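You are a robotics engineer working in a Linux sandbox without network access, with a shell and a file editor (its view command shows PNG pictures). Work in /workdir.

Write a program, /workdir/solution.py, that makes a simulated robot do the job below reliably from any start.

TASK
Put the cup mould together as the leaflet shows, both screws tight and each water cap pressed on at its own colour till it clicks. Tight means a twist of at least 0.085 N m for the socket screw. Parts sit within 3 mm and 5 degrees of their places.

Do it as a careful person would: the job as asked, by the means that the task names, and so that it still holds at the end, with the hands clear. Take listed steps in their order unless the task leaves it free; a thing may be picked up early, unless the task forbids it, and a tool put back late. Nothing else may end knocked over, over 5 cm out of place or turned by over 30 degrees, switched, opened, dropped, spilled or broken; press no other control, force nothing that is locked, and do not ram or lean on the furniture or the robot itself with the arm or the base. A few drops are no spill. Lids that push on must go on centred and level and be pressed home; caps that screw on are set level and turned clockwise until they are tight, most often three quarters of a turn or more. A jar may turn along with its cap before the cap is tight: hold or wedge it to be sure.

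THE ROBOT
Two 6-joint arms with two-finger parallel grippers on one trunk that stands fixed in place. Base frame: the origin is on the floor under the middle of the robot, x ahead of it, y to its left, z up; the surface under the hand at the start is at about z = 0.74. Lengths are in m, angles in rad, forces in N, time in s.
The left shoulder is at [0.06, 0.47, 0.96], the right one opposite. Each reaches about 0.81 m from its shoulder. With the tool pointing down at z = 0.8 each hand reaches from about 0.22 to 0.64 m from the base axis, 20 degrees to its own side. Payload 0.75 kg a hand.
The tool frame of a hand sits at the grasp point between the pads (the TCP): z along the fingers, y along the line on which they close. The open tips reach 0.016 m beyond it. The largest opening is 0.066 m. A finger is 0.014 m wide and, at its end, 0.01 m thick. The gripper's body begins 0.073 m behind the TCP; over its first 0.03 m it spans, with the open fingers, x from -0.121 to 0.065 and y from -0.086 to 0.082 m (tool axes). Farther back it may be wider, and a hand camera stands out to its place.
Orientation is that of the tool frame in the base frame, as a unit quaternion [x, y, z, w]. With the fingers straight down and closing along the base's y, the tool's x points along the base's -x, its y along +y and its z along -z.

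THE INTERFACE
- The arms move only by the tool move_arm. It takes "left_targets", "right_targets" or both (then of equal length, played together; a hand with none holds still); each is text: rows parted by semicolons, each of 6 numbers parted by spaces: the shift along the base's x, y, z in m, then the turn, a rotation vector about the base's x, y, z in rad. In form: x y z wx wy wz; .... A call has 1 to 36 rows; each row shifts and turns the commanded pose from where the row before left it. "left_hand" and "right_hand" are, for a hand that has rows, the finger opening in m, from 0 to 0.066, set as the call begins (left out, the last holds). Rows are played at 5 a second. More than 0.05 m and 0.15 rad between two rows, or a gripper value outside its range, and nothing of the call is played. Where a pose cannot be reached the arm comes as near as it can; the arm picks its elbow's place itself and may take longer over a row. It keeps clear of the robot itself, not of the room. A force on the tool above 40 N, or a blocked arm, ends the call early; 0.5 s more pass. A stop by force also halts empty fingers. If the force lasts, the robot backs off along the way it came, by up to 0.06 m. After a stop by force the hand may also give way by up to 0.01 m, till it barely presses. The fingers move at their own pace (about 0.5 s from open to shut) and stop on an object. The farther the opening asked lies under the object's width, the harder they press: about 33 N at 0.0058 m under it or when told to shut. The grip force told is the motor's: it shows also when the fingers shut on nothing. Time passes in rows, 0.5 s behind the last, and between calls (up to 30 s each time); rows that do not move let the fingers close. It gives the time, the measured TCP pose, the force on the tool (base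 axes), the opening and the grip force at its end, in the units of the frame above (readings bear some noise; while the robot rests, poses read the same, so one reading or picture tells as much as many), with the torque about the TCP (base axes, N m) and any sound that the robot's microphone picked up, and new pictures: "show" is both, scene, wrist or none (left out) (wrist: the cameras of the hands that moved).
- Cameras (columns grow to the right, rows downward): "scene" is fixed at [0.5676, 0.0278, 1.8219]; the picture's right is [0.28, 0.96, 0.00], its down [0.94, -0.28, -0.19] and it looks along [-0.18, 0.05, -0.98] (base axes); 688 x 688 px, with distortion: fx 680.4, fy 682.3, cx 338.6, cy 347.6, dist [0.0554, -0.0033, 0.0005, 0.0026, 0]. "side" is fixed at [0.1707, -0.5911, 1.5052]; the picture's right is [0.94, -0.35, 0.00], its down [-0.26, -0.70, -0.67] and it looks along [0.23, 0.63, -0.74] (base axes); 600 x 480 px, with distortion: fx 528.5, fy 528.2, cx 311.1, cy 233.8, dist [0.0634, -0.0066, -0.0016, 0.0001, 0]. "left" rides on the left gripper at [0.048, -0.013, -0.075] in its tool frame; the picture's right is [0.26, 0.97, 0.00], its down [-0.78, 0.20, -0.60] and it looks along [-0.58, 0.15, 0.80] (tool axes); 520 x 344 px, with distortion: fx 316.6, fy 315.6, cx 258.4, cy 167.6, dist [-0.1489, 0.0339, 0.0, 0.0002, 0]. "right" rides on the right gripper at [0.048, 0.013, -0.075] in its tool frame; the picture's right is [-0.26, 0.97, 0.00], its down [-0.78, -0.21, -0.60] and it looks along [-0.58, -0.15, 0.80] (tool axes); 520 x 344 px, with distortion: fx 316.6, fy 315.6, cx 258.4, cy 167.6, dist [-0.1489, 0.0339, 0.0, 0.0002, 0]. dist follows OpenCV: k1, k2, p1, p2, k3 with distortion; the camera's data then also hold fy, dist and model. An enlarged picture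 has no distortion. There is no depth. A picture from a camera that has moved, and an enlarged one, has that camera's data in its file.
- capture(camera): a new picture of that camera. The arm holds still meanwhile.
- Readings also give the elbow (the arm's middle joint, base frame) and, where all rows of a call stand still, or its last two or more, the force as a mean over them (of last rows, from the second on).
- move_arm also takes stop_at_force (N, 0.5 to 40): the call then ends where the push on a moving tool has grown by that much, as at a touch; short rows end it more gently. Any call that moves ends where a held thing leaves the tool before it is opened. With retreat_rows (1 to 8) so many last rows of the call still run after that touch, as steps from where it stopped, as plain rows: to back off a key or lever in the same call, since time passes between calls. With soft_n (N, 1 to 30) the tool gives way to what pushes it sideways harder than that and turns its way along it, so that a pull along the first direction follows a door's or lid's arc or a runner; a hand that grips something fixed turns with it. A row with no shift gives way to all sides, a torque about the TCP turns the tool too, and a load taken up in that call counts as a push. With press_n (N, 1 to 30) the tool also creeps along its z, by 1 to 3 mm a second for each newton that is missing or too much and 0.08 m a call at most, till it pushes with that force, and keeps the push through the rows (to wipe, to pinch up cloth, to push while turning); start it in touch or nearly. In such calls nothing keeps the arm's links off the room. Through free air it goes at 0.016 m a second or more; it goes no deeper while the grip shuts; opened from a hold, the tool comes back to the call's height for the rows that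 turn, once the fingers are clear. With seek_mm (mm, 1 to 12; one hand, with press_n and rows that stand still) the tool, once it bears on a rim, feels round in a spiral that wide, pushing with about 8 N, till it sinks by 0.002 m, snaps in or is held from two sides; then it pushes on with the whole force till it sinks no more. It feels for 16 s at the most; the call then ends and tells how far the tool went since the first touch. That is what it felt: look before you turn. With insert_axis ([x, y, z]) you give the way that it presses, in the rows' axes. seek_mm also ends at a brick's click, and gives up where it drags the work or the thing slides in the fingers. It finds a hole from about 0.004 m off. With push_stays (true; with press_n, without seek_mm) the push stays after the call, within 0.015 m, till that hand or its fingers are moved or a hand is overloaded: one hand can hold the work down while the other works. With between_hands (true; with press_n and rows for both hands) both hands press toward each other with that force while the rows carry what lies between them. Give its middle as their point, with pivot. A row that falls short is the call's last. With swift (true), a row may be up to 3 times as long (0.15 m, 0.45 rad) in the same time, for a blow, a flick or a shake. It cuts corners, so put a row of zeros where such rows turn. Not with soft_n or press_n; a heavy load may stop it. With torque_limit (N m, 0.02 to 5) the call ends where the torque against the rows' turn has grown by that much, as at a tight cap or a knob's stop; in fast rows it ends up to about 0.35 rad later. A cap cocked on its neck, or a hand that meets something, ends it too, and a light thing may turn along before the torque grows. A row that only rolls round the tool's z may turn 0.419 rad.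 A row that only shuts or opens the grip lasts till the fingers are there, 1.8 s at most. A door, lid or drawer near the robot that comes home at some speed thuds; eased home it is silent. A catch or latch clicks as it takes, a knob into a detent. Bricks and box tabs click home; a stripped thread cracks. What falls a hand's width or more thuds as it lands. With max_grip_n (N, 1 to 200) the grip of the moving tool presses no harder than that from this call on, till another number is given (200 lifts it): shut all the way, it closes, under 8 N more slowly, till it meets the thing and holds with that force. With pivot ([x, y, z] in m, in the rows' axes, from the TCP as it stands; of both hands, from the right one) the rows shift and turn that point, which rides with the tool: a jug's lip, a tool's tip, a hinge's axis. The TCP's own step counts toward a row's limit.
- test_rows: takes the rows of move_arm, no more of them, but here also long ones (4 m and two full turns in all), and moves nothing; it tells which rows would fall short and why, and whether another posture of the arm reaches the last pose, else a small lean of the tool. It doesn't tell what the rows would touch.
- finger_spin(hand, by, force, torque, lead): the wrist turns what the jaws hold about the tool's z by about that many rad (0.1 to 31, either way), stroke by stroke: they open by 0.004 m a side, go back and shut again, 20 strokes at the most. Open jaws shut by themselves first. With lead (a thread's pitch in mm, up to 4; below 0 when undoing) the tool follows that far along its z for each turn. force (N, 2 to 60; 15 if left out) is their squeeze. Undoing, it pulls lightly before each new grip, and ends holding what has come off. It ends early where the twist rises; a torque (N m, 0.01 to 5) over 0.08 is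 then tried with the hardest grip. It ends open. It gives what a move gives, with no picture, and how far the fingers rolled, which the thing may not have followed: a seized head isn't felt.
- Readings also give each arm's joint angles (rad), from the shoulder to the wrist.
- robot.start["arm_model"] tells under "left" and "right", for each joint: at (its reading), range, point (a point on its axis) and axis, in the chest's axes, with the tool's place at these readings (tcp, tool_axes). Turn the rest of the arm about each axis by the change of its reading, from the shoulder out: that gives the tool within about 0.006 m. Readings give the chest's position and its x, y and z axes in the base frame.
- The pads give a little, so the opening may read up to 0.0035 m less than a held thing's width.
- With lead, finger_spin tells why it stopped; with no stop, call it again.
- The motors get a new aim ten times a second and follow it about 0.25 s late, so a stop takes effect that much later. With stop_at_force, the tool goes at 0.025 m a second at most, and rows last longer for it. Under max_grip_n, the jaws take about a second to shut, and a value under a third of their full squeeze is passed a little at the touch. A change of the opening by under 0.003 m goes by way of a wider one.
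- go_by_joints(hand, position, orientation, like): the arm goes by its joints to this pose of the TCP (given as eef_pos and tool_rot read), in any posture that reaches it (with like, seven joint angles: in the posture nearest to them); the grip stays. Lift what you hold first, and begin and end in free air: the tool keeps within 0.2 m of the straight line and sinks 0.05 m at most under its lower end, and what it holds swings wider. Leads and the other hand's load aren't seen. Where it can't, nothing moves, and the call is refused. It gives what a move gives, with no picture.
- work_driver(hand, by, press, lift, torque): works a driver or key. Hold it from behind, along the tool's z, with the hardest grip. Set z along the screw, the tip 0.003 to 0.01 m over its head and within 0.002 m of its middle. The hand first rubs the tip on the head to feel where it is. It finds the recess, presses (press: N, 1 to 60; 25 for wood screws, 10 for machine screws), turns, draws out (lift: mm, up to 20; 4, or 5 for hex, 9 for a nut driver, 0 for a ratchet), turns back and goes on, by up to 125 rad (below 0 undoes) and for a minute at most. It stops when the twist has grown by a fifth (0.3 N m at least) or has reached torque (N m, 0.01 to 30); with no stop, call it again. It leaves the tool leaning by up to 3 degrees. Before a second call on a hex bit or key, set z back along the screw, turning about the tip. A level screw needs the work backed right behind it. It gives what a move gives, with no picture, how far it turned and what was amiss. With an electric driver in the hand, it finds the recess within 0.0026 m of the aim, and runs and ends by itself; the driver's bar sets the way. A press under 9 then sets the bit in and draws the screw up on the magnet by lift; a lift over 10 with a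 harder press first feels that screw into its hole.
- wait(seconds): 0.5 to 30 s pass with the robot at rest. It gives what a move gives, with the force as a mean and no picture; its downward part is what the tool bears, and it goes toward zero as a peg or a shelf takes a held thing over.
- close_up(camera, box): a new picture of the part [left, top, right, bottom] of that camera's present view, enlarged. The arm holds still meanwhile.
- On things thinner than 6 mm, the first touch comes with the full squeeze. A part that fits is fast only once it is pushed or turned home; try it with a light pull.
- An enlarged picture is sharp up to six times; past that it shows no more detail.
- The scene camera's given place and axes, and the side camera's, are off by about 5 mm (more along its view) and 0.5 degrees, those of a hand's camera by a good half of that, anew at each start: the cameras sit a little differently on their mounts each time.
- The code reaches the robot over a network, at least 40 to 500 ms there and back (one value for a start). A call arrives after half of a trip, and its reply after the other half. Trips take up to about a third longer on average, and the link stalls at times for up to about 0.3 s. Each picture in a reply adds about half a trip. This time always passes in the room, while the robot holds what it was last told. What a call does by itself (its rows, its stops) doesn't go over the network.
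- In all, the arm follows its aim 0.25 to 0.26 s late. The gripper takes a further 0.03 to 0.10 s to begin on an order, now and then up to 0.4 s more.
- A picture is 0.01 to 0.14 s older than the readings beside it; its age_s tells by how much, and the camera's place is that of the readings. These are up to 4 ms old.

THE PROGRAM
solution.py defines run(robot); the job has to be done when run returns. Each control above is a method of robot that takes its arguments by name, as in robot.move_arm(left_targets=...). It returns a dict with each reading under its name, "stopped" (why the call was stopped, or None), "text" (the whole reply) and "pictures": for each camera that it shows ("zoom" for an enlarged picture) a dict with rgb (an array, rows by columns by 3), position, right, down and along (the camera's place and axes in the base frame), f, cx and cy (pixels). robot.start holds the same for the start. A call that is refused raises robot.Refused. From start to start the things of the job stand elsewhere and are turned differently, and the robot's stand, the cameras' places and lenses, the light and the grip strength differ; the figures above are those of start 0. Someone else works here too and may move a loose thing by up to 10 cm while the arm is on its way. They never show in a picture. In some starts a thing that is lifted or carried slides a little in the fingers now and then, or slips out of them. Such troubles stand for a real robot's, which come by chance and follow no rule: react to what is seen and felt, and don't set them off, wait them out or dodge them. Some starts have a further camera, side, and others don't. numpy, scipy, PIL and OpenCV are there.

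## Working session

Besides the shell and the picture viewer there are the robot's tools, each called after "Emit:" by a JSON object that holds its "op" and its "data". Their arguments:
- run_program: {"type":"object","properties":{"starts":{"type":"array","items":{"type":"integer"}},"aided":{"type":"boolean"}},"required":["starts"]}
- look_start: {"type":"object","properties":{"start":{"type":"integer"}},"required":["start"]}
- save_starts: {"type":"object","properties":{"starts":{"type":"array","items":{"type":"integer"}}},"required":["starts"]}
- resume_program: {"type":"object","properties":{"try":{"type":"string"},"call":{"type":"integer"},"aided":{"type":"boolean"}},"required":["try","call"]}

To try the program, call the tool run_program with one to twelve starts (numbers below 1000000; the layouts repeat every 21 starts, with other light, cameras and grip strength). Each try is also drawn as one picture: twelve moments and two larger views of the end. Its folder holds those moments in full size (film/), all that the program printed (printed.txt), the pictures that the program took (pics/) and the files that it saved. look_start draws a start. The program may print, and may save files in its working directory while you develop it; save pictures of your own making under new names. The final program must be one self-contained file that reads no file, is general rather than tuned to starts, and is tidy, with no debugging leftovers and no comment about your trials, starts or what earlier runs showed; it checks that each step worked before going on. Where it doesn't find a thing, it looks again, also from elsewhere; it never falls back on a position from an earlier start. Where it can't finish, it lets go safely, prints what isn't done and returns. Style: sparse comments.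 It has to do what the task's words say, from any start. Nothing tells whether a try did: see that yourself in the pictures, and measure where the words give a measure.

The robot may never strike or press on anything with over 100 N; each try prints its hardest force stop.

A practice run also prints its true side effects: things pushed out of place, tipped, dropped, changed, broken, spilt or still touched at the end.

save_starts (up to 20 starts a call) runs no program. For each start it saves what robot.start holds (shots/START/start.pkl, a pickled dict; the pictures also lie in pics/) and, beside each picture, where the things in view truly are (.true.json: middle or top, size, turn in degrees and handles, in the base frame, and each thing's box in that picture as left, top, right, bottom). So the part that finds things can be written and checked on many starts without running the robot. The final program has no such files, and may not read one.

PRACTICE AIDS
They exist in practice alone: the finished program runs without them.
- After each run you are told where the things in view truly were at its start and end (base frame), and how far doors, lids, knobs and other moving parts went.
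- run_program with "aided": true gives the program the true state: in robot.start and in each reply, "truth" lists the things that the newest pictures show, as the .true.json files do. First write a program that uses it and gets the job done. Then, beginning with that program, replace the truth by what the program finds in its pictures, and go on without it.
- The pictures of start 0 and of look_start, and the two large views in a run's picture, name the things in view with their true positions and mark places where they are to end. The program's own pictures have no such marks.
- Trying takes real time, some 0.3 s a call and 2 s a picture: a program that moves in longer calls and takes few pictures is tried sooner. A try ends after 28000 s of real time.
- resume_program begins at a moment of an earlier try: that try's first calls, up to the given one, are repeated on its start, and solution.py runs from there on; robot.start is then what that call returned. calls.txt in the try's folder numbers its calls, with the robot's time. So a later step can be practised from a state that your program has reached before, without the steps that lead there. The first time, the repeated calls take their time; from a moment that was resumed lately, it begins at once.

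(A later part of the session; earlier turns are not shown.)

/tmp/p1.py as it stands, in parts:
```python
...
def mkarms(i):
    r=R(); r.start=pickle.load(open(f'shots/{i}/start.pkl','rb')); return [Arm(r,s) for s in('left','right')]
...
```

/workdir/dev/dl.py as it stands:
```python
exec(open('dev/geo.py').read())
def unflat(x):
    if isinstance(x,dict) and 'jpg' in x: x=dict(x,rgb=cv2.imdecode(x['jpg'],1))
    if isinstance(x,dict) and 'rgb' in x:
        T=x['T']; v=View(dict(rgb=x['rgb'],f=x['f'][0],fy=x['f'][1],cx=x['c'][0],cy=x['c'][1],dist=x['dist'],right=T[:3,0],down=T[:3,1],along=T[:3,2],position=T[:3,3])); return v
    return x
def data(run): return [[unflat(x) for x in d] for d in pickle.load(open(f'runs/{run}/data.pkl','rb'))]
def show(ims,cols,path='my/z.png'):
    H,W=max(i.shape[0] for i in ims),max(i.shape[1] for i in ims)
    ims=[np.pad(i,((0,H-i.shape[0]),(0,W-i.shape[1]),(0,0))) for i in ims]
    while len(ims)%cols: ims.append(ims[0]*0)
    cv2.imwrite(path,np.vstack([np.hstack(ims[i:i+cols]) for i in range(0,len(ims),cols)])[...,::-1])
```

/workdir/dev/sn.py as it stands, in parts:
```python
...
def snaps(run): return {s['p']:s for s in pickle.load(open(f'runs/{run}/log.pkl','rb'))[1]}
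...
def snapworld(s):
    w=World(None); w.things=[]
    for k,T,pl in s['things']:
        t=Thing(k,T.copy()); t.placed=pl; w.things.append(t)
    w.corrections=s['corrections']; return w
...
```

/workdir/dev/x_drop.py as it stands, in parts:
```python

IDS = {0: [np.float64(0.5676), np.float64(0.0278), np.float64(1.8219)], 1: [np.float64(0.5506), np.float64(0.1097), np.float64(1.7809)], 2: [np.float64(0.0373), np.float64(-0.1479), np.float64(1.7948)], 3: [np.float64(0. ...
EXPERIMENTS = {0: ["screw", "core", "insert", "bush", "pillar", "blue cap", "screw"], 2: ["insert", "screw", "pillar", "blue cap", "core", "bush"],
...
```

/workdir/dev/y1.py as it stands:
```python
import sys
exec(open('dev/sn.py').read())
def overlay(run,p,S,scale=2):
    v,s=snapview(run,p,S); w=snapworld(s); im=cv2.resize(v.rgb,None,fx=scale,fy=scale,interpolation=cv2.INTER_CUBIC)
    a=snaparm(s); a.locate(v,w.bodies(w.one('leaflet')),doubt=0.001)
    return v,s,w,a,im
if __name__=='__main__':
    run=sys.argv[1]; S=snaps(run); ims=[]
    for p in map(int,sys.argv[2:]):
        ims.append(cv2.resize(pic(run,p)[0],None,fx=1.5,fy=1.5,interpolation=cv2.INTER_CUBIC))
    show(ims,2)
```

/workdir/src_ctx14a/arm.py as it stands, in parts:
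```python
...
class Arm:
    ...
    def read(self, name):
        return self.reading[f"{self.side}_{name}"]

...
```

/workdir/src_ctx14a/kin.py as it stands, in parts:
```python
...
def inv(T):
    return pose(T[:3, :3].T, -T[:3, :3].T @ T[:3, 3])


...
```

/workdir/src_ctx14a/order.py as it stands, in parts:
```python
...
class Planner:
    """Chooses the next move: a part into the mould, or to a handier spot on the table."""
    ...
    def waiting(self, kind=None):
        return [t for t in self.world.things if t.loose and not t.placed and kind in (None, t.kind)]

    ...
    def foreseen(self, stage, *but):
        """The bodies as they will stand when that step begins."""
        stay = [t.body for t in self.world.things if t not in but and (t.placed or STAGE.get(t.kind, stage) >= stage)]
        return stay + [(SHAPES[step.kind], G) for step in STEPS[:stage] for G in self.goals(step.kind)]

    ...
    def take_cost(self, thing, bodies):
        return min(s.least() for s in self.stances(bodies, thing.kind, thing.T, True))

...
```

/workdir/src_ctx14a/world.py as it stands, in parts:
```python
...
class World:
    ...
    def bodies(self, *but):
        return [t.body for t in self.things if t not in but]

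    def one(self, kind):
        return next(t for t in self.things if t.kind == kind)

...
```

```bash
cd /workdir; export OMP_NUM_THREADS=1 OPENBLAS_NUM_THREADS=1; grep -n "screw" runs/029_start60/log.txt | head -8 | cut -c1-200; cat > dev/t.py <<'EOF'
exec(open('dev/sn.py').read()); exec(open('dev/p1.py').read().split("if __name__")[0].split('\n',1)[1])
run='029_start60'; S=snaps(run); ps=sorted(S)
for p in (ps[10],118):
    w=snapworld(S[p]); w.red_side=1; arms=mkarms(18); P=Planner(w,arms); B=w.one('base').T
    for a in arms:
        s=[S[q] for q in ps if q<=p and S[q]['side']==a.side][-1]; a.errors=s['errors']
    print(p,'rack',(inv(B)@w.one('rack').T)[:2,3]*1e3)
    for t in P.waiting('screw'):
        print((inv(B)@t.T)[:2,3]*1e3,[round(P.take_cost(t,P.foreseen(k,t)),1) for k in range(8)], P.take_cost(t,w.bodies(t)))
EOF
timeout 300 python3 dev/t.py | sed 's/np.float64//g'; ls runs/029_start60/ runs/029_start60/film | head -30; python3 dev/y1.py 029_start60 119 120 144 145
```

```text
21:[14 p11 16s 109r 29c]    found screw 0.73 [0.6081 0.0934 0.74  ] [-0.  0.  1.]
22:[14 p11 16s 109r 29c]    found screw 0.72 [0.5901 0.1885 0.74  ] [-0. -0.  1.]
35:[24 p16 68s 138r 32c]    still there screw 0.47 1.0 [ 0.2 -0.5]
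43:[24 p16 68s 139r 32c]    still there screw 0.49 1.0 [-0.9  1.4]
44:[24 p16 68s 139r 32c]    still there screw 0.51 1.0 [0.2 0.4]
52:[24 p16 68s 140r 32c]    still there screw 0.43 1.0 [-1.3 -0.2]
53:[24 p16 68s 140r 32c]    still there screw 0.46 1.0 [-1.2 -0.6]
59:[24 p16 68s 141r 33c]    still there screw 0.46 1.0 [-1.6  2. ]
22 rack [ -0.086  136.8999]
[ 38.0314 108.7971] [(2.8), (5.7), (5.7), (5.7), (5.7), (4.6), (4.8), (12.7)] 2.8163669690849096
[-57.1137  91.1394] [(0.7), (0.7), (0.7), (0.8), (0.8), (0.8), (0.8), (0.8)] 0.7364663978419307
118 rack [ -0.086  136.8999]
[ 38.0314 108.7971] [(12.7), (12.7), (12.7), (12.7), (12.7), (12.7), (12.7), (12.7)] 12.73865706955807
[-57.1137  91.1394] [(0.8), (0.8), (0.8), (0.8), (0.8), (0.8), (0.8), (0.8)] 0.8170175123319168
runs/029_start60/:
calls.txt
data.pkl
film
film.png
log.pkl
log.txt
pics
printed.txt
solution.py

runs/029_start60/film:
00_0s.png
01_58s.png
02_136s.png
03_197s.png
04_275s.png
05_436s.png
06_602s.png
07_924s.png
08_1083s.png
09_1275s.png
10_1517s.png
11_1688s.png
```

View /workdir/my/z.png

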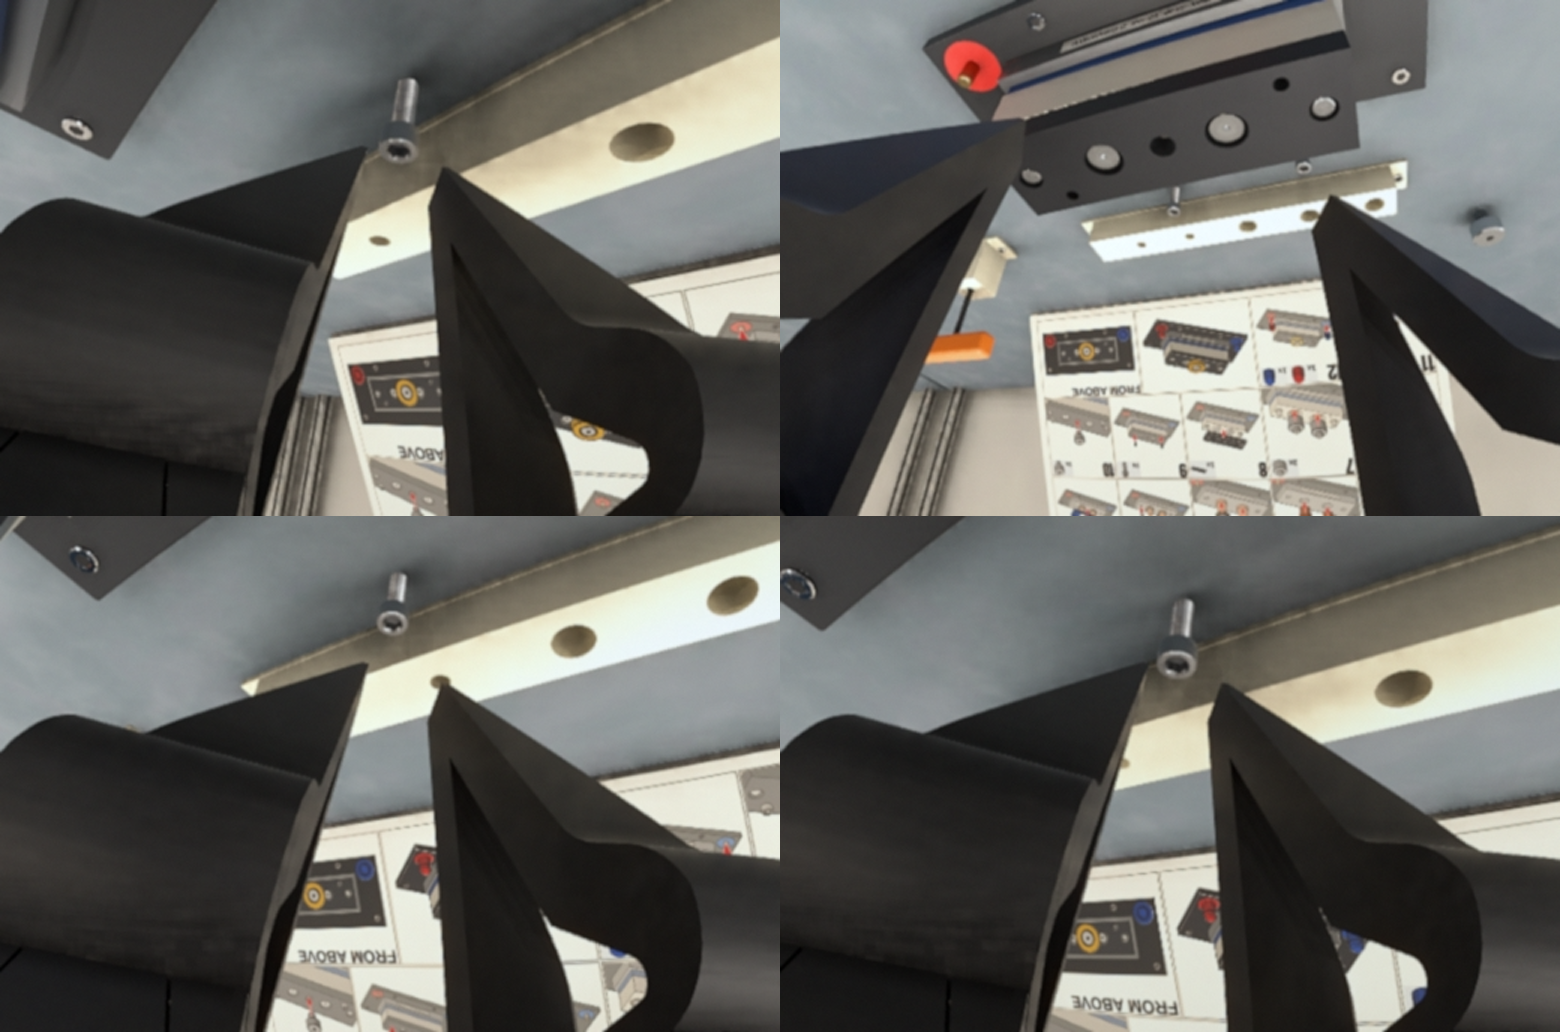

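```bash
cd /workdir; f=runs/029_start79/log.txt; grep -n "time for\|TROUBLE\|screw left\|screw right\|room\|at grasp\|gripped\|sunk\|not settled\|examined\|seen screw\|lifted\|in hand\|wide" $f | sed 's/np.float64//g' | awk -F: '$1>540' | cut -c1-220 | head -64; grep -n "sunk" -B7 -A3 runs/029_start{55,49,42,57,41}/log.txt | sed 's/np.float64//g'| cut -c1-200 | head -40
```

```text
589:[508 p143 1105s 1092r 133c] screw left 42.0 [((11.5), (-0.38), 0.016, 0.055, 0.036, 0.0), ((1.5), (-1.04), 0.019, 0.055, 0.025, 0.0)] [0.6117 0.0273 0.74  ] [0.5  0.46 0.74] False
591:[510 p144 1111s 1095r 133c]    seen screw 0.44 [-1.7  0.4 -0. ]
593:[512 p145 1114s 1097r 134c]    seen screw 0.46 [-0.7  0.2 -0. ]
594:[512 p145 1114s 1098r 134c]    room 0.8 3.4 [ 2.8 -1.1  2.7]
595:[523 p145 1133s 1107r 134c]    at grasp [ 0.2  0.5  0.1 -0.8 13.  -9. ]
596:[525 p145 1136s 1108r 134c]    sunk [-0.2  2.  -5.7  4.7 12.9 -7.9] [1.0, -2.4, 1.6]
597:[526 p145 1137s 1109r 134c]    gripped 0.0086 28.7 [ 0.4  2.1 -5.3  5.6  9.  -8.6]
598:[527 p145 1142s 1112r 134c]    lifted 0.0086 [-0.5, 0.5, -2.6]
599:[528 p146 1142s 1113r 134c]    wide 0.34 0.5 [   2.8   -1.5    0.3  -59.6 -139.    -0.1]
600:[528 p146 1142s 1113r 134c]    in hand 0.5 [ 6.57 -0.32 -0.62] [-0.11 -8.67  0.01]
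602:[529 p146 1144s 1115r 134c] TROUBLE the left arm was stopped: stopped in row 4 (left hand): the held thing left the tool; the commanded pose is now the measured one
623:[554 p163 1205s 1198r 163c] NOTE examined screw True 0.48 [ 0.542  -0.0004  0.7443] [-0.12 -0.99  0.11]
626:[554 p163 1205s 1199r 163c] TROUBLE no way to reach the screw
645:[578 p179 1269s 1274r 189c] NOTE examined screw True 0.48 [ 0.5421 -0.0014  0.7443] [-0.12 -0.99  0.11]
648:[578 p179 1269s 1276r 189c] TROUBLE no way to reach the screw
667:[602 p195 1330s 1340r 211c] NOTE examined screw True 0.46 [ 0.5421 -0.0014  0.7443] [-0.12 -0.99  0.11]
670:[602 p195 1330s 1340r 212c] TROUBLE no way to reach the screw
689:[626 p211 1392s 1407r 235c] NOTE examined screw True 0.46 [ 0.5421 -0.0014  0.7443] [-0.12 -0.99  0.11]
692:[626 p211 1392s 1408r 235c] TROUBLE no way to reach the screw
711:[650 p227 1452s 1470r 256c] NOTE examined screw True 0.48 [ 0.5418 -0.0005  0.7443] [-0.2  -0.97  0.11]
714:[650 p227 1452s 1471r 256c] screw right 48.0 [((46.9), (-0.13), 0.016, 0.055, 0.036, 0.0), ((1.8), (-0.77), 0.024, 0.055, 0.025, 0.0)] [0.5442 0.0112 0.7429] [ 0.42 -0.22  0.74] False
716:[653 p228 1469s 1479r 257c]    seen screw 0.65 [ 1.4 -0.7 -0. ]
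718:[655 p229 1472s 1481r 258c]    seen screw 0.62 [-0.2  0.3 -0. ]
719:[655 p229 1472s 1482r 258c]    room -0.1 0.6 [-0.2 -0.8 -0.6]
723:[669 p229 1497s 1524r 258c] NOTE not settled [  9.4  -3.9   9.2  21.  -23.9 -61. ]
732:[681 p229 1518s 1574r 258c] TROUBLE the right arm was stopped: stopped in row 4 (right hand): the force on the tool passed its limit at 48 N (the readings are from after the stop); the commanded pose is now the measu
751:[706 p245 1579s 1626r 276c] NOTE examined screw True 0.51 [ 0.5418 -0.0005  0.7443] [-0.2  -0.97  0.11]
754:[706 p245 1579s 1627r 277c] screw right 48.0 [((49.8), (-0.13), 0.016, 0.055, 0.036, 0.0), ((4.8), (-0.77), 0.024, 0.055, 0.025, 0.0)] [0.5442 0.0112 0.7429] [ 0.42 -0.22  0.74] False
756:[709 p246 1596s 1633r 278c]    seen screw 0.66 [ 1.3  0.  -0. ]
758:[711 p247 1599s 1636r 279c]    seen screw 0.63 [-0.6  0.  -0. ]
759:[711 p247 1599s 1636r 279c]    room -0.1 0.5 [-0.2 -0.8 -0.6]
765:[727 p247 1626s 1675r 279c] NOTE not settled [ 10.8  -7.1   7.2  17.3 -21.5 -66.8]
779:[745 p247 1659s 1732r 279c] TROUBLE the right arm was stopped: stopped in row 4 (right hand): the force on the tool passed its limit at 44 N (the readings are from after the stop); the commanded pose is now the measu
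798:[770 p263 1726s 1799r 305c] NOTE examined screw True 0.47 [ 0.5421 -0.0004  0.7443] [-0.12 -0.99  0.11]
801:[770 p263 1726s 1800r 305c] TROUBLE no way to reach the screw
820:[795 p279 1790s 1855r 329c] NOTE examined screw True 0.45 [ 0.5422 -0.0004  0.7443] [-0.12 -0.99  0.11]
823:[795 p279 1790s 1856r 330c] TROUBLE no way to reach the screw
842:[820 p295 1852s 1914r 352c] NOTE examined screw True 0.45 [ 0.5418 -0.0005  0.7443] [-0.14 -0.98  0.11]
845:[820 p295 1852s 1915r 352c] TROUBLE no way to reach the screw
runs/029_start41/log.txt-589-[514 p142 1056s 1022r 143c] screw right 60.0 [((3.1), (-0.13), 0.024, 0.055, 0.025, 0.0), ((2.0), (1.97), 0.024, 0.055, 0.025, 0.0)] [ 0.432  -0.2223  0.7429] [ 0.48 -0.38
runs/029_start41/log.txt-590-[516 p143 1069s 1028r 143c]    locate 231 0.83 [-0.3 -0.6 -0.4 -1.  -1.7  0.9] 3.6
runs/029_start41/log.txt-591-[516 p143 1069s 1028r 143c]    seen screw 0.53 [-0.   0.4 -0. ]
runs/029_start41/log.txt-592-[518 p144 1072s 1030r 144c]    locate 158 0.64 [-0.5 -0.2 -1.3 -3.4  0.   0.1] 3.5
runs/029_start41/log.txt-593-[518 p144 1072s 1030r 144c]    seen screw 0.53 [ 0.4 -0.1 -0. ]
runs/029_start41/log.txt-594-[518 p144 1072s 1030r 144c]    room 1.8 4.0 [ 0.8 -2.5  1. ]
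runs/029_start41/log.txt-595-[529 p144 1088s 1037r 144c]    at grasp [ 0.4  0.2  0.3 11.5  3.5 -1.4]
runs/029_start41/log.txt:596:[531 p144 1091s 1038r 144c]    sunk [-0.1  1.8  0.1 17.3  2.8  2.2] [-2.1, -1.0, 12.5]
runs/029_start41/log.txt-597-[532 p144 1092s 1039r 144c]    gripped 0.0 22.9 [-1.8  2.9 -1.8 14.9  6.7  8. ]
runs/029_start41/log.txt-598-[532 p144 1092s 1039r 144c] TROUBLE the fingers missed the screw
runs/029_start41/log.txt-599-[536 p145 1102s 1045r 144c]    locate 550 0.81 [ 0.7 -0.6  0.1 -0.1 -1.5  2.7] 3.6
```

```bash
cd /workdir; python3 dev/y1.py 029_start58 139 140 150 152
```

```text
(no output)
```

View /workdir/my/z.png

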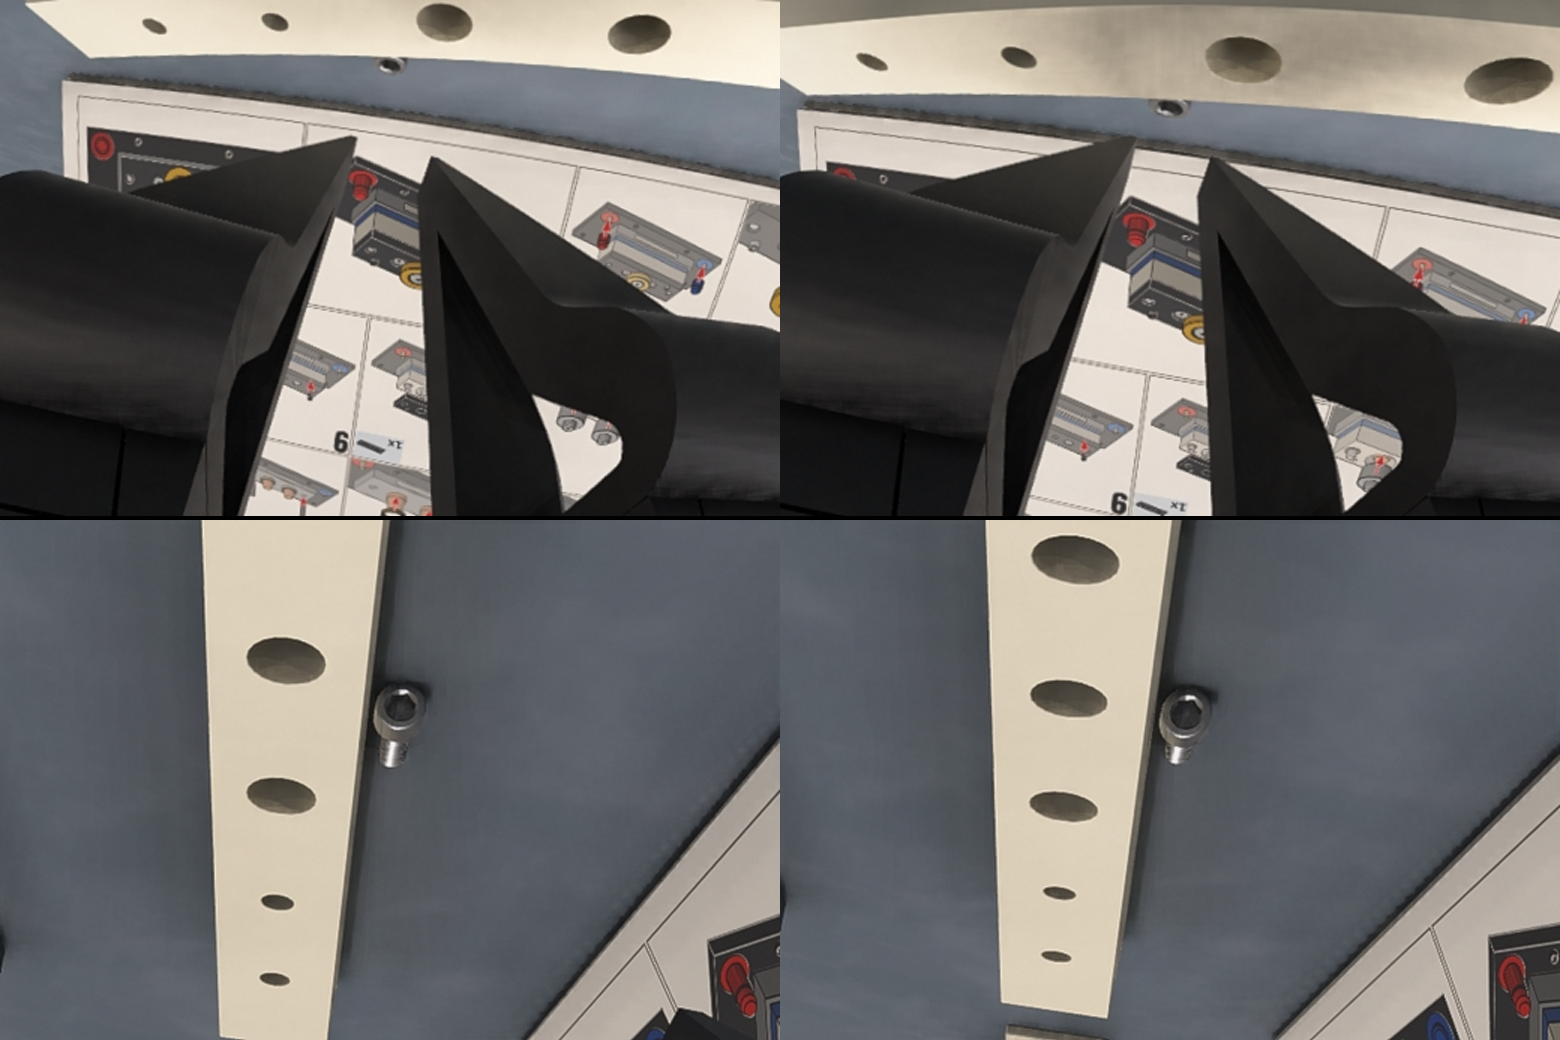

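```bash
cd /workdir; ls; ls src dev; wc -l src/*; ls runs | tail -30
```

```text
dev
my
pics
runs
shots
solution.py
src
src_ctx10
src_ctx11a
src_ctx12a
src_ctx14a
src_ctx4
src_ctx5
src_ctx6
src_ctx7
src_ctx8
src_ctx9
start0
dev:
L
T
a1.py
a2.py
a3.py
a4.py
a5.py
a6.py
b1.py
b2.py
b3.py
b4.py
build.py
dl.py
e1.py
e13.py
e14.py
e15.py
ed.py
f1.py
final.py
g1.py
g2.py
g3.py
g4.py
g5.py
g6.py
g7.py
geo.py
h1.py
h10.py
h11.py
h2.py
h3.py
h4.py
h5.py
h6.py
h7.py
h8.py
h9.py
head.py
k1.py
k2.py
k3.py
k4.py
k5.py
k6.py
k7.py
k8.py
kin0.py
l1.py
l2.py
l3.py
l4.py
log.py
m1.py
m2.py
m3.py
m4.py
m5.py
m6.py
m7.py
main.py
meas.py
memwatch.sh
mock.py
mock2.py
p1.py
p10.py
p2.py
p3.py
p4.py
p5.py
p6.py
p7.py
p8.py
p9.py
plot.py
q1.py
q2.py
q3.py
q4.py
s1.py
s10.py
s11.py
s12.py
s13.py
s2.py
s3.py
s4.py
s5.py
s6.py
s7.py
s8.py
s9.py
sheet.py
sn.py
t.py
top.py
v20.py
x1.py
x2.py
x3.py
x4.py
x_body.py
x_drop.py
x_flip.py
x_full.py
x_ik.py
x_ik2.py
x_ik3.py
x_key1.py
x_nip.py
x_slip.py
x_tight.py
y1.py
y2.py
z1.py
z2.py
z3.py
z4.py
z5.py
z6.py
z7.py

src:
arm.py
exp_common.py
exp_common2.py
find.py
fitter.py
job.py
kin.py
order.py
parts.py
plan.py
scout.py
shapes.py
vision.py
world.py
   381 src/arm.py
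    31 src/exp_common.py
    33 src/exp_common2.py
   213 src/find.py
   253 src/fitter.py
   297 src/job.py
    98 src/kin.py
   244 src/order.py
    52 src/parts.py
   312 src/plan.py
   248 src/scout.py
   178 src/shapes.py
   200 src/vision.py
   404 src/world.py
  2944 total
022_start7
022_start8
023_start0
023_start7
024_start20
024_start27
024_start30
024_start34
024_start36
024_start37
024_start38
024_start39
024_start40
024_start54
025_start37
025_start39
026_start37
026_start39
027_start37
028_start37
029_start2
029_start3
029_start41
029_start42
029_start49
029_start55
029_start57
029_start58
029_start60
029_start79
```

```bash
cd /workdir; cat src/parts.py src/plan.py
```

```text
SCREW_HOLE = (57, 17)
NIPPLE = (112, -36)
KEY, KEY_FOOT, HOLDER = 108, 4, 45
MASS = {"stripper": 0.15, "cavity": 0.4, "runner": 0.25}
SHEET = [(-210, 0, 10), (210, 0, 10), (210, 145, 267), (-210, 145, 267)]
SHAPES = {
    "core": [Turned(solid((10.8, 0), (12, 1.2), (12, 20), (15, 20), (15, 30), (14, 30), (10.8, 52), (9, 54)))],
    "ring": [Turned([(16.5, 0), (17.9, 0), (19, 1.1), (19, 8.9), (17.9, 10), (16.5, 10), (15.4, 8.9), (15.4, 1.1),
                     (16.5, 0)])],
    "pillar": [Turned(solid((4.5, 0), (6, 1.5), (6, 68), (4.5, 70)))],
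    "insert": [Turned(solid((17.7, 0), (19, 1.3), (19, 27.3), (18.5, 27.8), (9, 27.8), (9, 38), (7.5, 40)))],
    "screw": [Turned(solid((2.3, 0), (3, 0.7), (3, 18), (5, 18), (5, 23.5), (4.5, 24)), [(3.3, 24)])],
    "bush": [Turned(solid((4.9, 0), (6, 1.1), (6, 13.5), (12, 13.5), (12, 24.3), (10.8, 25.5)), [(2.9, 25.5)])],
    "collar": [Turned([(13.6, 0), (22.8, 0), (24, 1.2), (24, 10.8), (22.8, 12), (13.6, 12), (12.4, 10.8), (12.4, 1.2),
                       (13.6, 0)])],
    **dict.fromkeys(("red cap", "blue cap"), [Turned(solid((10.9, 0), (10.9, 17.5), (9.5, 17.5), (9.5, 23.6), (6.5, 27)))]),
    "stripper": [slab(170, 52, 0, 10, pair(72, 0, 13.5) + pair(30, 0, 39.6))],
    "cavity": [slab(170, 52, 0, 28, pair(72, 0, 12.9) + pair(30, 0, 38.4) + pair(*SCREW_HOLE, 5.8))],
    "runner": [slab(170, 52, 0, 14, pair(72, 0, 12.8) + pair(30, 0, 19.3) + pair(*SCREW_HOLE, 6.7) + [(0, 0, 12.4)])],
    "base": [slab(180, 64, 12, 32, pair(72, 0, 12.4) + pair(30, 0, 24.4), foot=False),
             bevelled(269.6, 115.8, 0, 12.15, 1.1, [(s * NIPPLE[0], NIPPLE[1], 33.9) for s in (1, -1)]),
             *[Turned(solid((4.45, 12), (4.45, 27), (3.4, 28)), at=(s * NIPPLE[0], NIPPLE[1], 0)) for s in (1, -1)],
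             *[Turned(solid((4.55, 13.9), (2, 14)), at=(s * x, y, 0)) for s in (1, -1)
               for x, y in ((120, 44), (60, -47))]],
    "rack": [slab(230, 28, 2.5, 26, [(-100, 0, 13.8), (-55, 0, 13.8), (-10, 0, 13.6), (35, 0, 7.2), (75, 0, 7.2)],
                  foot=False), slab(254, 28, 0, 2.5, foot=False)],
    "holder": [slab(32, 32, 3, HOLDER, [(0, 0, 8)]), slab(56, 32, 0, 3, marks=pair(21.4, 0, 7), foot=False)],
    "key": [pebble((80.2, 16, 20), KEY - 10, 3.75), smooth([*hexagon(4.85, 0)[1:], *hexagon(4.85, KEY - 20)[1:]])],
    "leaflet": [Hull(SHEET + [(x, 150, 0) for x, _, _ in SHEET[:2]] + [(x, -4, 0) for x, _, _ in SHEET[:2]],
                     sides(SHEET))],
}
THREADED = [Turned(SHAPES["screw"][0].profile / MM, [(3.3, 24), *((3, z) for z in np.arange(1.5, 17, 2.2))])]
SOCKET = [socket(5.2, 20.4, 24, 6.6)]


def fingers(opening, margin=0.0):
    """Both fingers in the tool frame; with a margin they only serve to hide things."""
    out = []
    for s in (1, -1):
        def rim(x0, x1, y0, y1, z):
            corners = ((x1 + margin, y0 - margin), (x0 - margin, y0 - margin), (x0 - margin, y1 + margin),
                       (x1 + margin, y1 + margin))
            return [np.array((x, s * (opening / MM / 2 + y), z)) for x, y in corners]
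        tip, mid = rim(-0.9, 9.1, 0, 1.3, 15.3 + margin), rim(-19, 19.6, 4.7, 24.7, -38)
        lines = [(a, a + (b - a) * k) for a, b, k in zip(tip, mid, (0.8, 1, 0.1, 0.6))] + [tip[:2]]
        out.append(Hull(tip + mid, lines))
        if margin:
            out.append(Hull(mid + rim(-25, 26, 5.5, 24, -44) + rim(-28, 29, 6, 24, -50) + rim(-28, 29, 6, 24, -58)
                            + rim(-22, 22, 6, 26, -75)))
    return out




# For each kind: its width where it is held, the heights over its foot at which the fingertips may end,
# and the top of the band on which they bear (mm).
HOLD = {"core": (30, [22.5], 30), "ring": (38, [2.5], 9), "pillar": (12, [29, 41], 68), "stripper": (52, [2.5], 10),
        "cavity": (52, [12, 16], 28), "insert": (18, [29.8], 38), "runner": (52, [3], 14), "screw": (10, [16, 18.5], 23.5),
        "bush": (24, [15.5], 24.3), "collar": (48, [2.8], 10.8), "red cap": (22, [6], 17.5), "blue cap": (22, [6], 17.5),
        "head": (10, [18.7], 23.5)}
# A plate can also be held by the web between its two big holes.
WEB = {"stripper": 21.4, "cavity": 22.6, "runner": 41.7}
PAD = np.array([(-6.1, 0, 0), (-0.9, 0, 15.3), (9.1, 0, 15.3), (12.1, 0, 0)]) * MM
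LEANS = np.radians([0, 8, 15, 22, 29, 36, 41, 46, 50, 54])
LOOK_BACK = 0.055


def block_points(*sections, step):
    """Points on the skin of a body given by its sections, (y, x0, x1, z0, z1) in mm."""
    sections, P = np.array(sections, float), []
    ys = np.linspace(*sections[[0, -1], 0], 2 + int(np.ptp(sections[:, 0]) / step))
    for y in ys:
        x0, x1, z0, z1 = (np.interp(y, sections[:, 0], c) for c in sections.T[1:])
        xs, zs = (np.linspace(a, b, 2 + int((b - a) / step)) for a, b in ((x0, x1), (z0, z1)))
        P += [(x, y, z) for x in xs for z in zs if x in (x0, x1) or z in (z0, z1) or y in ys[[0, -1]]]
    return np.array(P) * MM


@lru_cache
def hand_points(side, opening, step=7):
    """Points on the hand's skin, in the tool frame: rail, camera, bracket with its strut, wrist and fingers."""
    camera = 13 if side == "right" else -13
    P = [block_points((-84, -21, 21, -104, -75), (-25, -32, 32, -104, -75), (25, -32, 32, -104, -75),
                      (84, -21, 21, -104, -75), step=step),
         block_points((camera - 12, 32, 66, -99, -74), (camera + 12, 32, 66, -99, -74), step=step),
         block_points((-28, -120, -56, -138, -95), (28, -120, -56, -138, -95), step=1.5 * step),
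         block_points((-15, -56, -32, -120, -95), (15, -56, -32, -120, -95), step=step),
         block_points((-33, -36, 36, -235, -104), (33, -36, 36, -235, -104), step=2 * step)]
    sections = np.array([(15.3, -0.9, 9.1, 0, 2.5), (-38, -19, 20, 4.5, 25), (-50, -28, 29, 6, 25), (-75, -24, 24, 6, 26)])
    for z in np.r_[15.3:-8:-0.4 * step, -10:-75:-step]:
        x0, x1, y0, y1 = (np.interp(-z, -sections[:, 0], c) for c in sections.T[1:])
        P.append(np.array([(x, s * (opening / MM / 2 + y), z) for x in np.linspace(x0, x1, 4) for y in (y0, y1)
                           for s in (1, -1)]) * MM)
    return np.vstack(P)


# With `sink`, the fingers are lowered that much farther, onto whatever lies under them, before they shut.
Hold = namedtuple("Hold", "cost lean tool width openings sink", defaults=[0.0])


def holds(kind):
    """The ways to hold a part, each with the tool's pose in the part's frame."""
    width, heights, top = HOLD[kind]
    plate = kind in PLATES
    styles = [(0.5 * k, 0, width, height, (14, 9, 6), LEANS) for k, height in enumerate(heights)]
    if plate:
        styles.append((30, np.pi / 2, WEB[kind], top - 7, (10,), LEANS[:5]))
    out = []
    for cost, heading, width, height, margins, leans in styles:
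        for lean, shift in product(leans, (0,) if plate else (0, -0.002, 0.002, -0.0035, 0.0035)):
            R = tool_rot(0, lean)
            T = pose(R, [shift - R[0] @ PINCH, 0, height * MM - (PAD @ R[2]).min()])
            x, _, z = apply(T, PAD[::-1]).T
            bearing = top * MM - np.interp(0, np.maximum.accumulate(x), z)
            if bearing > 0.0028:
                out.append(Hold(cost + 5 * lean ** 2 + (shift / 0.0022) ** 2 + (0.004 / bearing) ** 2, lean,
                                pose(rz(heading)) @ T, width * MM, [(width + m) * MM for m in margins]))
    return out


def hold_at(cost, lean, x, z, width):
    R = tool_rot(0, lean)
    return Hold(cost, lean, pose(R, np.array([x, 0, z]) * MM - R @ PINCH), width * MM, [(width + m) * MM for m in (14, 9, 6)])


def side_holds(kind):
    """The ways to hold a plate from any of its four long sides."""
    plate, out = SHAPES[kind][0], []
    for quarters, lean in product(range(4), np.radians(np.arange(-45, 64, 9))):
        width, height = np.roll((2 * plate.hi[1], plate.hi[2]), quarters)
        R = tool_rot(0, lean)
        for depth in {min(height - 0.003, d) for d in (0.011, 0.018)}:
            tool = inv(rolled(kind, quarters)) @ pose(R, [-R[0] @ PINCH, 0, height - depth - (PAD @ R[2]).min()])
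            if plate.gap(apply(tool, hand_points("left", width + 0.004))).min() > 0.0015:
                out.append(Hold(25 * (abs(lean) - 0.75) ** 2 + 0.02 / depth, lean, tool, width, [width + m * MM for m in (14, 9, 6)]))
    return out


def nips():
    """Close behind a wall, the very corners of the pads can still nip a screw's head."""
    for lean, edge in product(np.radians(np.arange(12, 55, 6)), (0.0085, 0.0105, 0.0125, 0.0145)):
        R = tool_rot(0, lean)
        yield Hold(5000 * edge - 32, lean, pose(R, 0.0215 * UP - R @ (edge, 0, 0.011)), 0.0105, [0.019, 0.016], 0.004)


@lru_cache
def loose_holds(kind):
    """All manner of ways to hold a part, across it or from end to end, so as to lay it down anew."""
    if kind in PLATES:
        return side_holds(kind)
    profile, out = SHAPES[kind][0].profile / MM, list(nips()) if kind == "screw" else []
    radii, heights = profile[:profile[:, 1].argmax() + 1].T
    radius = partial(np.interp, xp=heights + 1e-6 * np.arange(len(heights)), fp=radii, left=0, right=0)
    for low, high, taper in zip(heights, heights[1:], np.abs(np.diff(radii))):
        if high - low > 5 + 4 * taper:
            stations = np.linspace(low + 2.5, high - 2.5, min(int((high - low) / 8) + 1, 4)) if high - low > 8 else [(low + high) / 2]
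            for z, lean, depth in product(stations, np.radians(np.arange(-180, 180, 12)), (1.5, -1, -3.5)[:2 + (kind == "screw")]):
                hold = hold_at(0.3 * (1.5 - depth) + 8 / radius(z) + taper, lean, depth * np.sin(lean), z, 2 * radius(z))
                P = apply(hold.tool, hand_points("left", hold.width + 0.0015, 3)) / MM
                if (np.hypot(*P[:, :2].T) > radius(P[:, 2])).all():
                    out.append(hold if depth > -2 else hold._replace(cost=hold.cost + 10, sink=0.003))
    if radii[0] == 0 and heights[-1] < 56:
        for side, depth in product((1, -1), (-1, 1.5)):
            hold = hold_at(6, 0, 0, -depth, heights[-1])
            out.append(hold._replace(tool=pose(rot((side * np.pi / 2, 0, 0)), heights[-1] / 2 * MM * UP) @ hold.tool,
                                     openings=[min(opening, OPEN) for opening in hold.openings]))
    return out


def set_downs(kind):
    """The postures in which a part may be set down, each with a cost."""
    if kind in PLATES:
        return [(0, np.eye(4)), *((20, on_end(kind, s)) for s in (1, -1)), *((40, rolled(kind, q)) for q in (1, 2, 3))]
    rests = [] if kind in ("ring", "collar") else [T for T in SHAPES[kind][0].rests() if T[2, 2] > -0.3]
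    return [(0, np.eye(4))] + [(20, pose(rz(yaw)) @ T) for T in rests for yaw in np.arange(6) * np.pi / 3]


HOLDS = {kind: holds(kind) for kind in HOLD}
HOLDS["key"] = [hold_at(5 * lean ** 2, lean, 1.5, KEY - 10, 16) for lean in np.radians(np.arange(0, 67, 6))]
END_HOLDS = [hold_at(0, lean, -27, KEY - 10, 16) for lean in np.radians([48, 54, 60])]


def yaw_of(T):
    return np.arctan2(T[1, 0], T[0, 0])


def upright(yaw, foot):
    return pose(rz(yaw), foot)


CELL, FAR, UNIT = 0.003, 0.018, 0.00015
CORNER, CELLS = np.array([0.1, -0.75, TABLE - 0.006]), (270, 500, 92)


def in_units(gaps):
    return (np.clip(gaps, -FAR, FAR) / UNIT).round().astype(np.int8)


@lru_cache(60)
def imprint(solid, place):
    T = np.reshape(place, (4, 4))
    P = apply(T, solid.skin)
    lo, hi = (np.clip((p - CORNER) / CELL, 0, CELLS).astype(int) for p in (P.min(0) - FAR, P.max(0) + FAR + CELL))
    box = tuple(map(slice, lo, hi))
    cells = CORNER + CELL * np.mgrid[box].reshape(3, -1).T
    return box, in_units(solid.gap(apply(inv(T), cells)).reshape(hi - lo))


class Room:
    """How far each place over the table lies from the nearest thing, up to FAR."""

    def __init__(self, bodies):
        self.bodies = bodies
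        self.field = np.empty(CELLS, np.int8)
        self.field[:] = in_units(CORNER[2] - TABLE + CELL * np.arange(CELLS[2]))
        for solids, T in bodies:
            for box, gaps in (imprint(s, tuple(T.flat)) for s in solids):
                np.minimum(self.field[box], gaps, out=self.field[box])

    def gap(self, P):
        return UNIT * map_coordinates(self.field, np.moveaxis((P - CORNER) / CELL, -1, 0), float, order=1, mode="nearest")

    def rise(self, kind, place):
        """How far a part must be lifted to pass over what stands near it."""
        reach, foot = np.linalg.norm(SHAPES[kind][0].hi[:2]) + 0.03, apply(place, SHAPES[kind][-1].skin)[:, 2].min()
        P = np.vstack([apply(T, s.skin) for solids, T in self.bodies for s in solids if solids is not SHAPES["leaflet"]])
        return max(P[np.hypot(*(P - place[:3, 3])[:, :2].T) < reach, 2].max(initial=0) + 0.01 - foot, 0.025)


# `turn` is about the part's own axis. The empty hand comes or goes by `back` along its fingers;
# `way` is the lift and the way back with the part.
Stance = namedtuple("Stance", "cost turn opening back way")
Plan = namedtuple("Plan", "cost arm hold take put")
NO_STANCE = Stance(np.inf, np.eye(4), OPEN, 0, (0, 0))
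NO_PLAN = Plan(np.inf, None, None, None, None)
LOW_WAYS = [(0.005, 0.06), (0.02, 0.06), (0.005, 0.1), (0.02, 0.1), (0.005, 0.14)]


def strain(arm, poses):
    """A cost for an elbow that is nearly straight and a wrist that is little bent or far rolled."""
    q = arm.joints(poses)
    cost = (np.maximum(0.95 - q[..., 2], 0) / 0.3) ** 2 + (np.maximum(0.55 - q[..., 4], 0) / 0.2) ** 2 + q[..., 5] ** 2 / 3
    return np.where(arm.reaches(poses), cost, np.inf)


def crowding(room, P):
    """A cost for how near points come to things or, less so, to the table; infinite where they touch."""
    height, gaps = P[..., 2] - TABLE, room.gap(P)
    table = np.where(gaps > height - 0.0002, 0.003, 0)
    nearest = (gaps + table).min(-1)
    cost = np.maximum(0.01 / np.maximum(nearest + 0.001, 1e-4) - 0.6, 0) ** 2
    return np.where((nearest > 0.0004) & (height.min(-1) > 0.0012), cost, np.inf)


def good_enough(choices, rate):
    """The cost and the best of the choices, which are rated in turn till one is good; later ones cost more."""
    best = (np.inf, choices[0])
    for k, choice in enumerate(choices):
        if best[0] > 1.5 * k + 0.5 or k == 0:
            best = min(best, (rate(choice) + 1.5 * k, choice), key=first)
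    return best


def turns(kind, T, mould):
    """The turns about a part's own axis that make no matter, with a cost for each."""
    if kind == "key":
        offs = np.radians(np.tile(np.arange(-21, 22, 7), 2))
        return offs + np.repeat([0, np.pi], 7), 20 * offs ** 2
    if kind in PLATES:
        return np.array([0, np.pi]), 0
    return (yaw_of(mould) - yaw_of(T)) * (abs(T[2, 2]) > 0.99) + np.radians(np.arange(0, 360, 7.5)), 0


class Stances:
    """The ways for one hand to take a part from T, or to put it there."""

    def __init__(self, room, arm, kind, T, taking, holds=None):
        self.room, self.arm, self.kind, self.holds, self.known = room, arm, kind, holds or HOLDS[kind], {}
        rise = room.rise(kind, T)
        self.ways = [(rise, 0.0)] + (LOW_WAYS if taking else [])
        angles, extra = turns(kind, T, room.bodies[0][1])
        self.turns = np.array([pose(rz(a)) for a in angles])
        tools = T @ self.turns @ np.array([h.tool for h in self.holds])[:, None]
        costs = extra + 40 * tools[..., 2, 1] ** 2 + [[3 * arm.mishaps[kind, hold.lean]] for hold in self.holds]
        high = tools.copy()
        high[..., 2, 3] = TRAVEL + 0.03
        fit = (tools[..., 2, 2] < -0.38) & (np.abs(tools[..., 2, 1]) < 0.55) & (arm.joints(high)[..., 4] > LOWEST[4])
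        costs[~fit], T = np.inf, tools[fit]
        costs[fit] += strain(arm, np.array([T, raised(T, 0.025 if taking else rise), backed(T, LOOK_BACK)])).max(0)
        self.tools, self.costs, self.bounds = tools, costs, costs.copy()
        for h, hold in enumerate(self.holds):
            fit = costs[h] < np.inf
            if fit.any():
                P = apply_each(tools[h, fit], hand_points(arm.side, hold.openings[-1], 30))
                self.bounds[h, fit] += crowding(room, P)

    def best(self, h):
        """The best stance with hold h."""
        if h not in self.known:
            best = NO_STANCE
            for y in np.argsort(self.bounds[h])[:12]:
                if self.bounds[h, y] < best.cost - 0.5:
                    best = min(best, self.closely(h, y, best.cost - self.costs[h, y]), key=first)
            self.known[h] = best
        return self.known[h]

    def least(self):
        """The cost of the best hold and stance."""
        costs, best = np.array([hold.cost for hold in self.holds]), np.inf
        bounds = costs + self.bounds.min(1)
        for h in np.argsort(bounds):
            if bounds[h] < 0.8 * best - 1:
                best = min(best, costs[h] + self.best(h).cost)
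        return best

    def rate(self, poses, P):
        poses = np.array(poses)
        return crowding(self.room, apply_each(poses, P).reshape(-1, 3)) if self.arm.reaches(poses).all() else np.inf

    def closely(self, h, y, limit):
        arm, hold, tool = self.arm, self.holds[h], self.tools[h, y]
        skin = apply(inv(hold.tool), np.vstack([s.skin for s in SHAPES[self.kind]]))

        def loaded(way):
            poses = arm.way_up(tool, *way)
            free = len(spaced(way[0])) - 1
            part = self.room.gap(apply_each(np.array(poses[free:]), skin)).min()
            return self.rate(poses[1:], hand_points(arm.side, hold.width)) if part > 0.0025 else np.inf

        near = [backed(tool, d) for d in (0, 0.012, 0.03)]
        cost, opening = good_enough(hold.openings, lambda o: self.rate(near, hand_points(arm.side, o)))
        if cost >= limit:
            return NO_STANCE
        far, back = good_enough((LOOK_BACK, 0.1, 0.14),
                                lambda d: self.rate(arm.way_up(tool, 0, d)[3:], hand_points(arm.side, opening)))
        if far >= limit:
            return NO_STANCE
        out, way = good_enough(self.ways, loaded)
        return Stance(self.costs[h, y] + max(cost, far, out), self.turns[y], opening, back, way)


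def carry(takes, puts, best=NO_PLAN):
    """The best plan that joins the two, if it beats the one given."""
    bounds = np.array([hold.cost for hold in takes.holds]) + takes.bounds.min(1) + 1.5 * puts.bounds.min(1)
    for h in np.argsort(bounds):
        if bounds[h] < 0.85 * best.cost - 0.5 and takes.best(h).cost < np.inf:
            hold, take, put = takes.holds[h], takes.best(h), puts.best(h)
            best = min(best, Plan(hold.cost + take.cost + 1.5 * put.cost, takes.arm, hold, take, put), key=first)
    return best


def stroke(room, arm, hold, foot, step, least, most):
    """The cost and the falling headings of the best stroke about the upright through foot; its sizes are in degrees."""
    yaws, best = np.radians(np.arange(360, -360, -step)), (np.inf, None)
    tools = np.array([upright(yaw, foot) for yaw in yaws]) @ hold.tool
    strains = strain(arm, np.array([tools, raised(tools, 0.02)])).max(0)
    fit = strains < 4
    if fit.any():
        P = hand_points(arm.side, hold.openings[0], 14)
        fit[fit] = room.gap(apply_each(tools[fit], P[P[:, 2] < 0])).min(1) > 0.005
    for n in range(round(least / step), round(most / step) + 1, 2):
        for i in np.flatnonzero(np.convolve(fit, np.ones(n + 1), "valid") > n):
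            best = min(best, (hold.cost + 300 / (n * step) + strains[i:i + n + 1].mean(), yaws[i:i + n + 1]), key=first)
    return best
```

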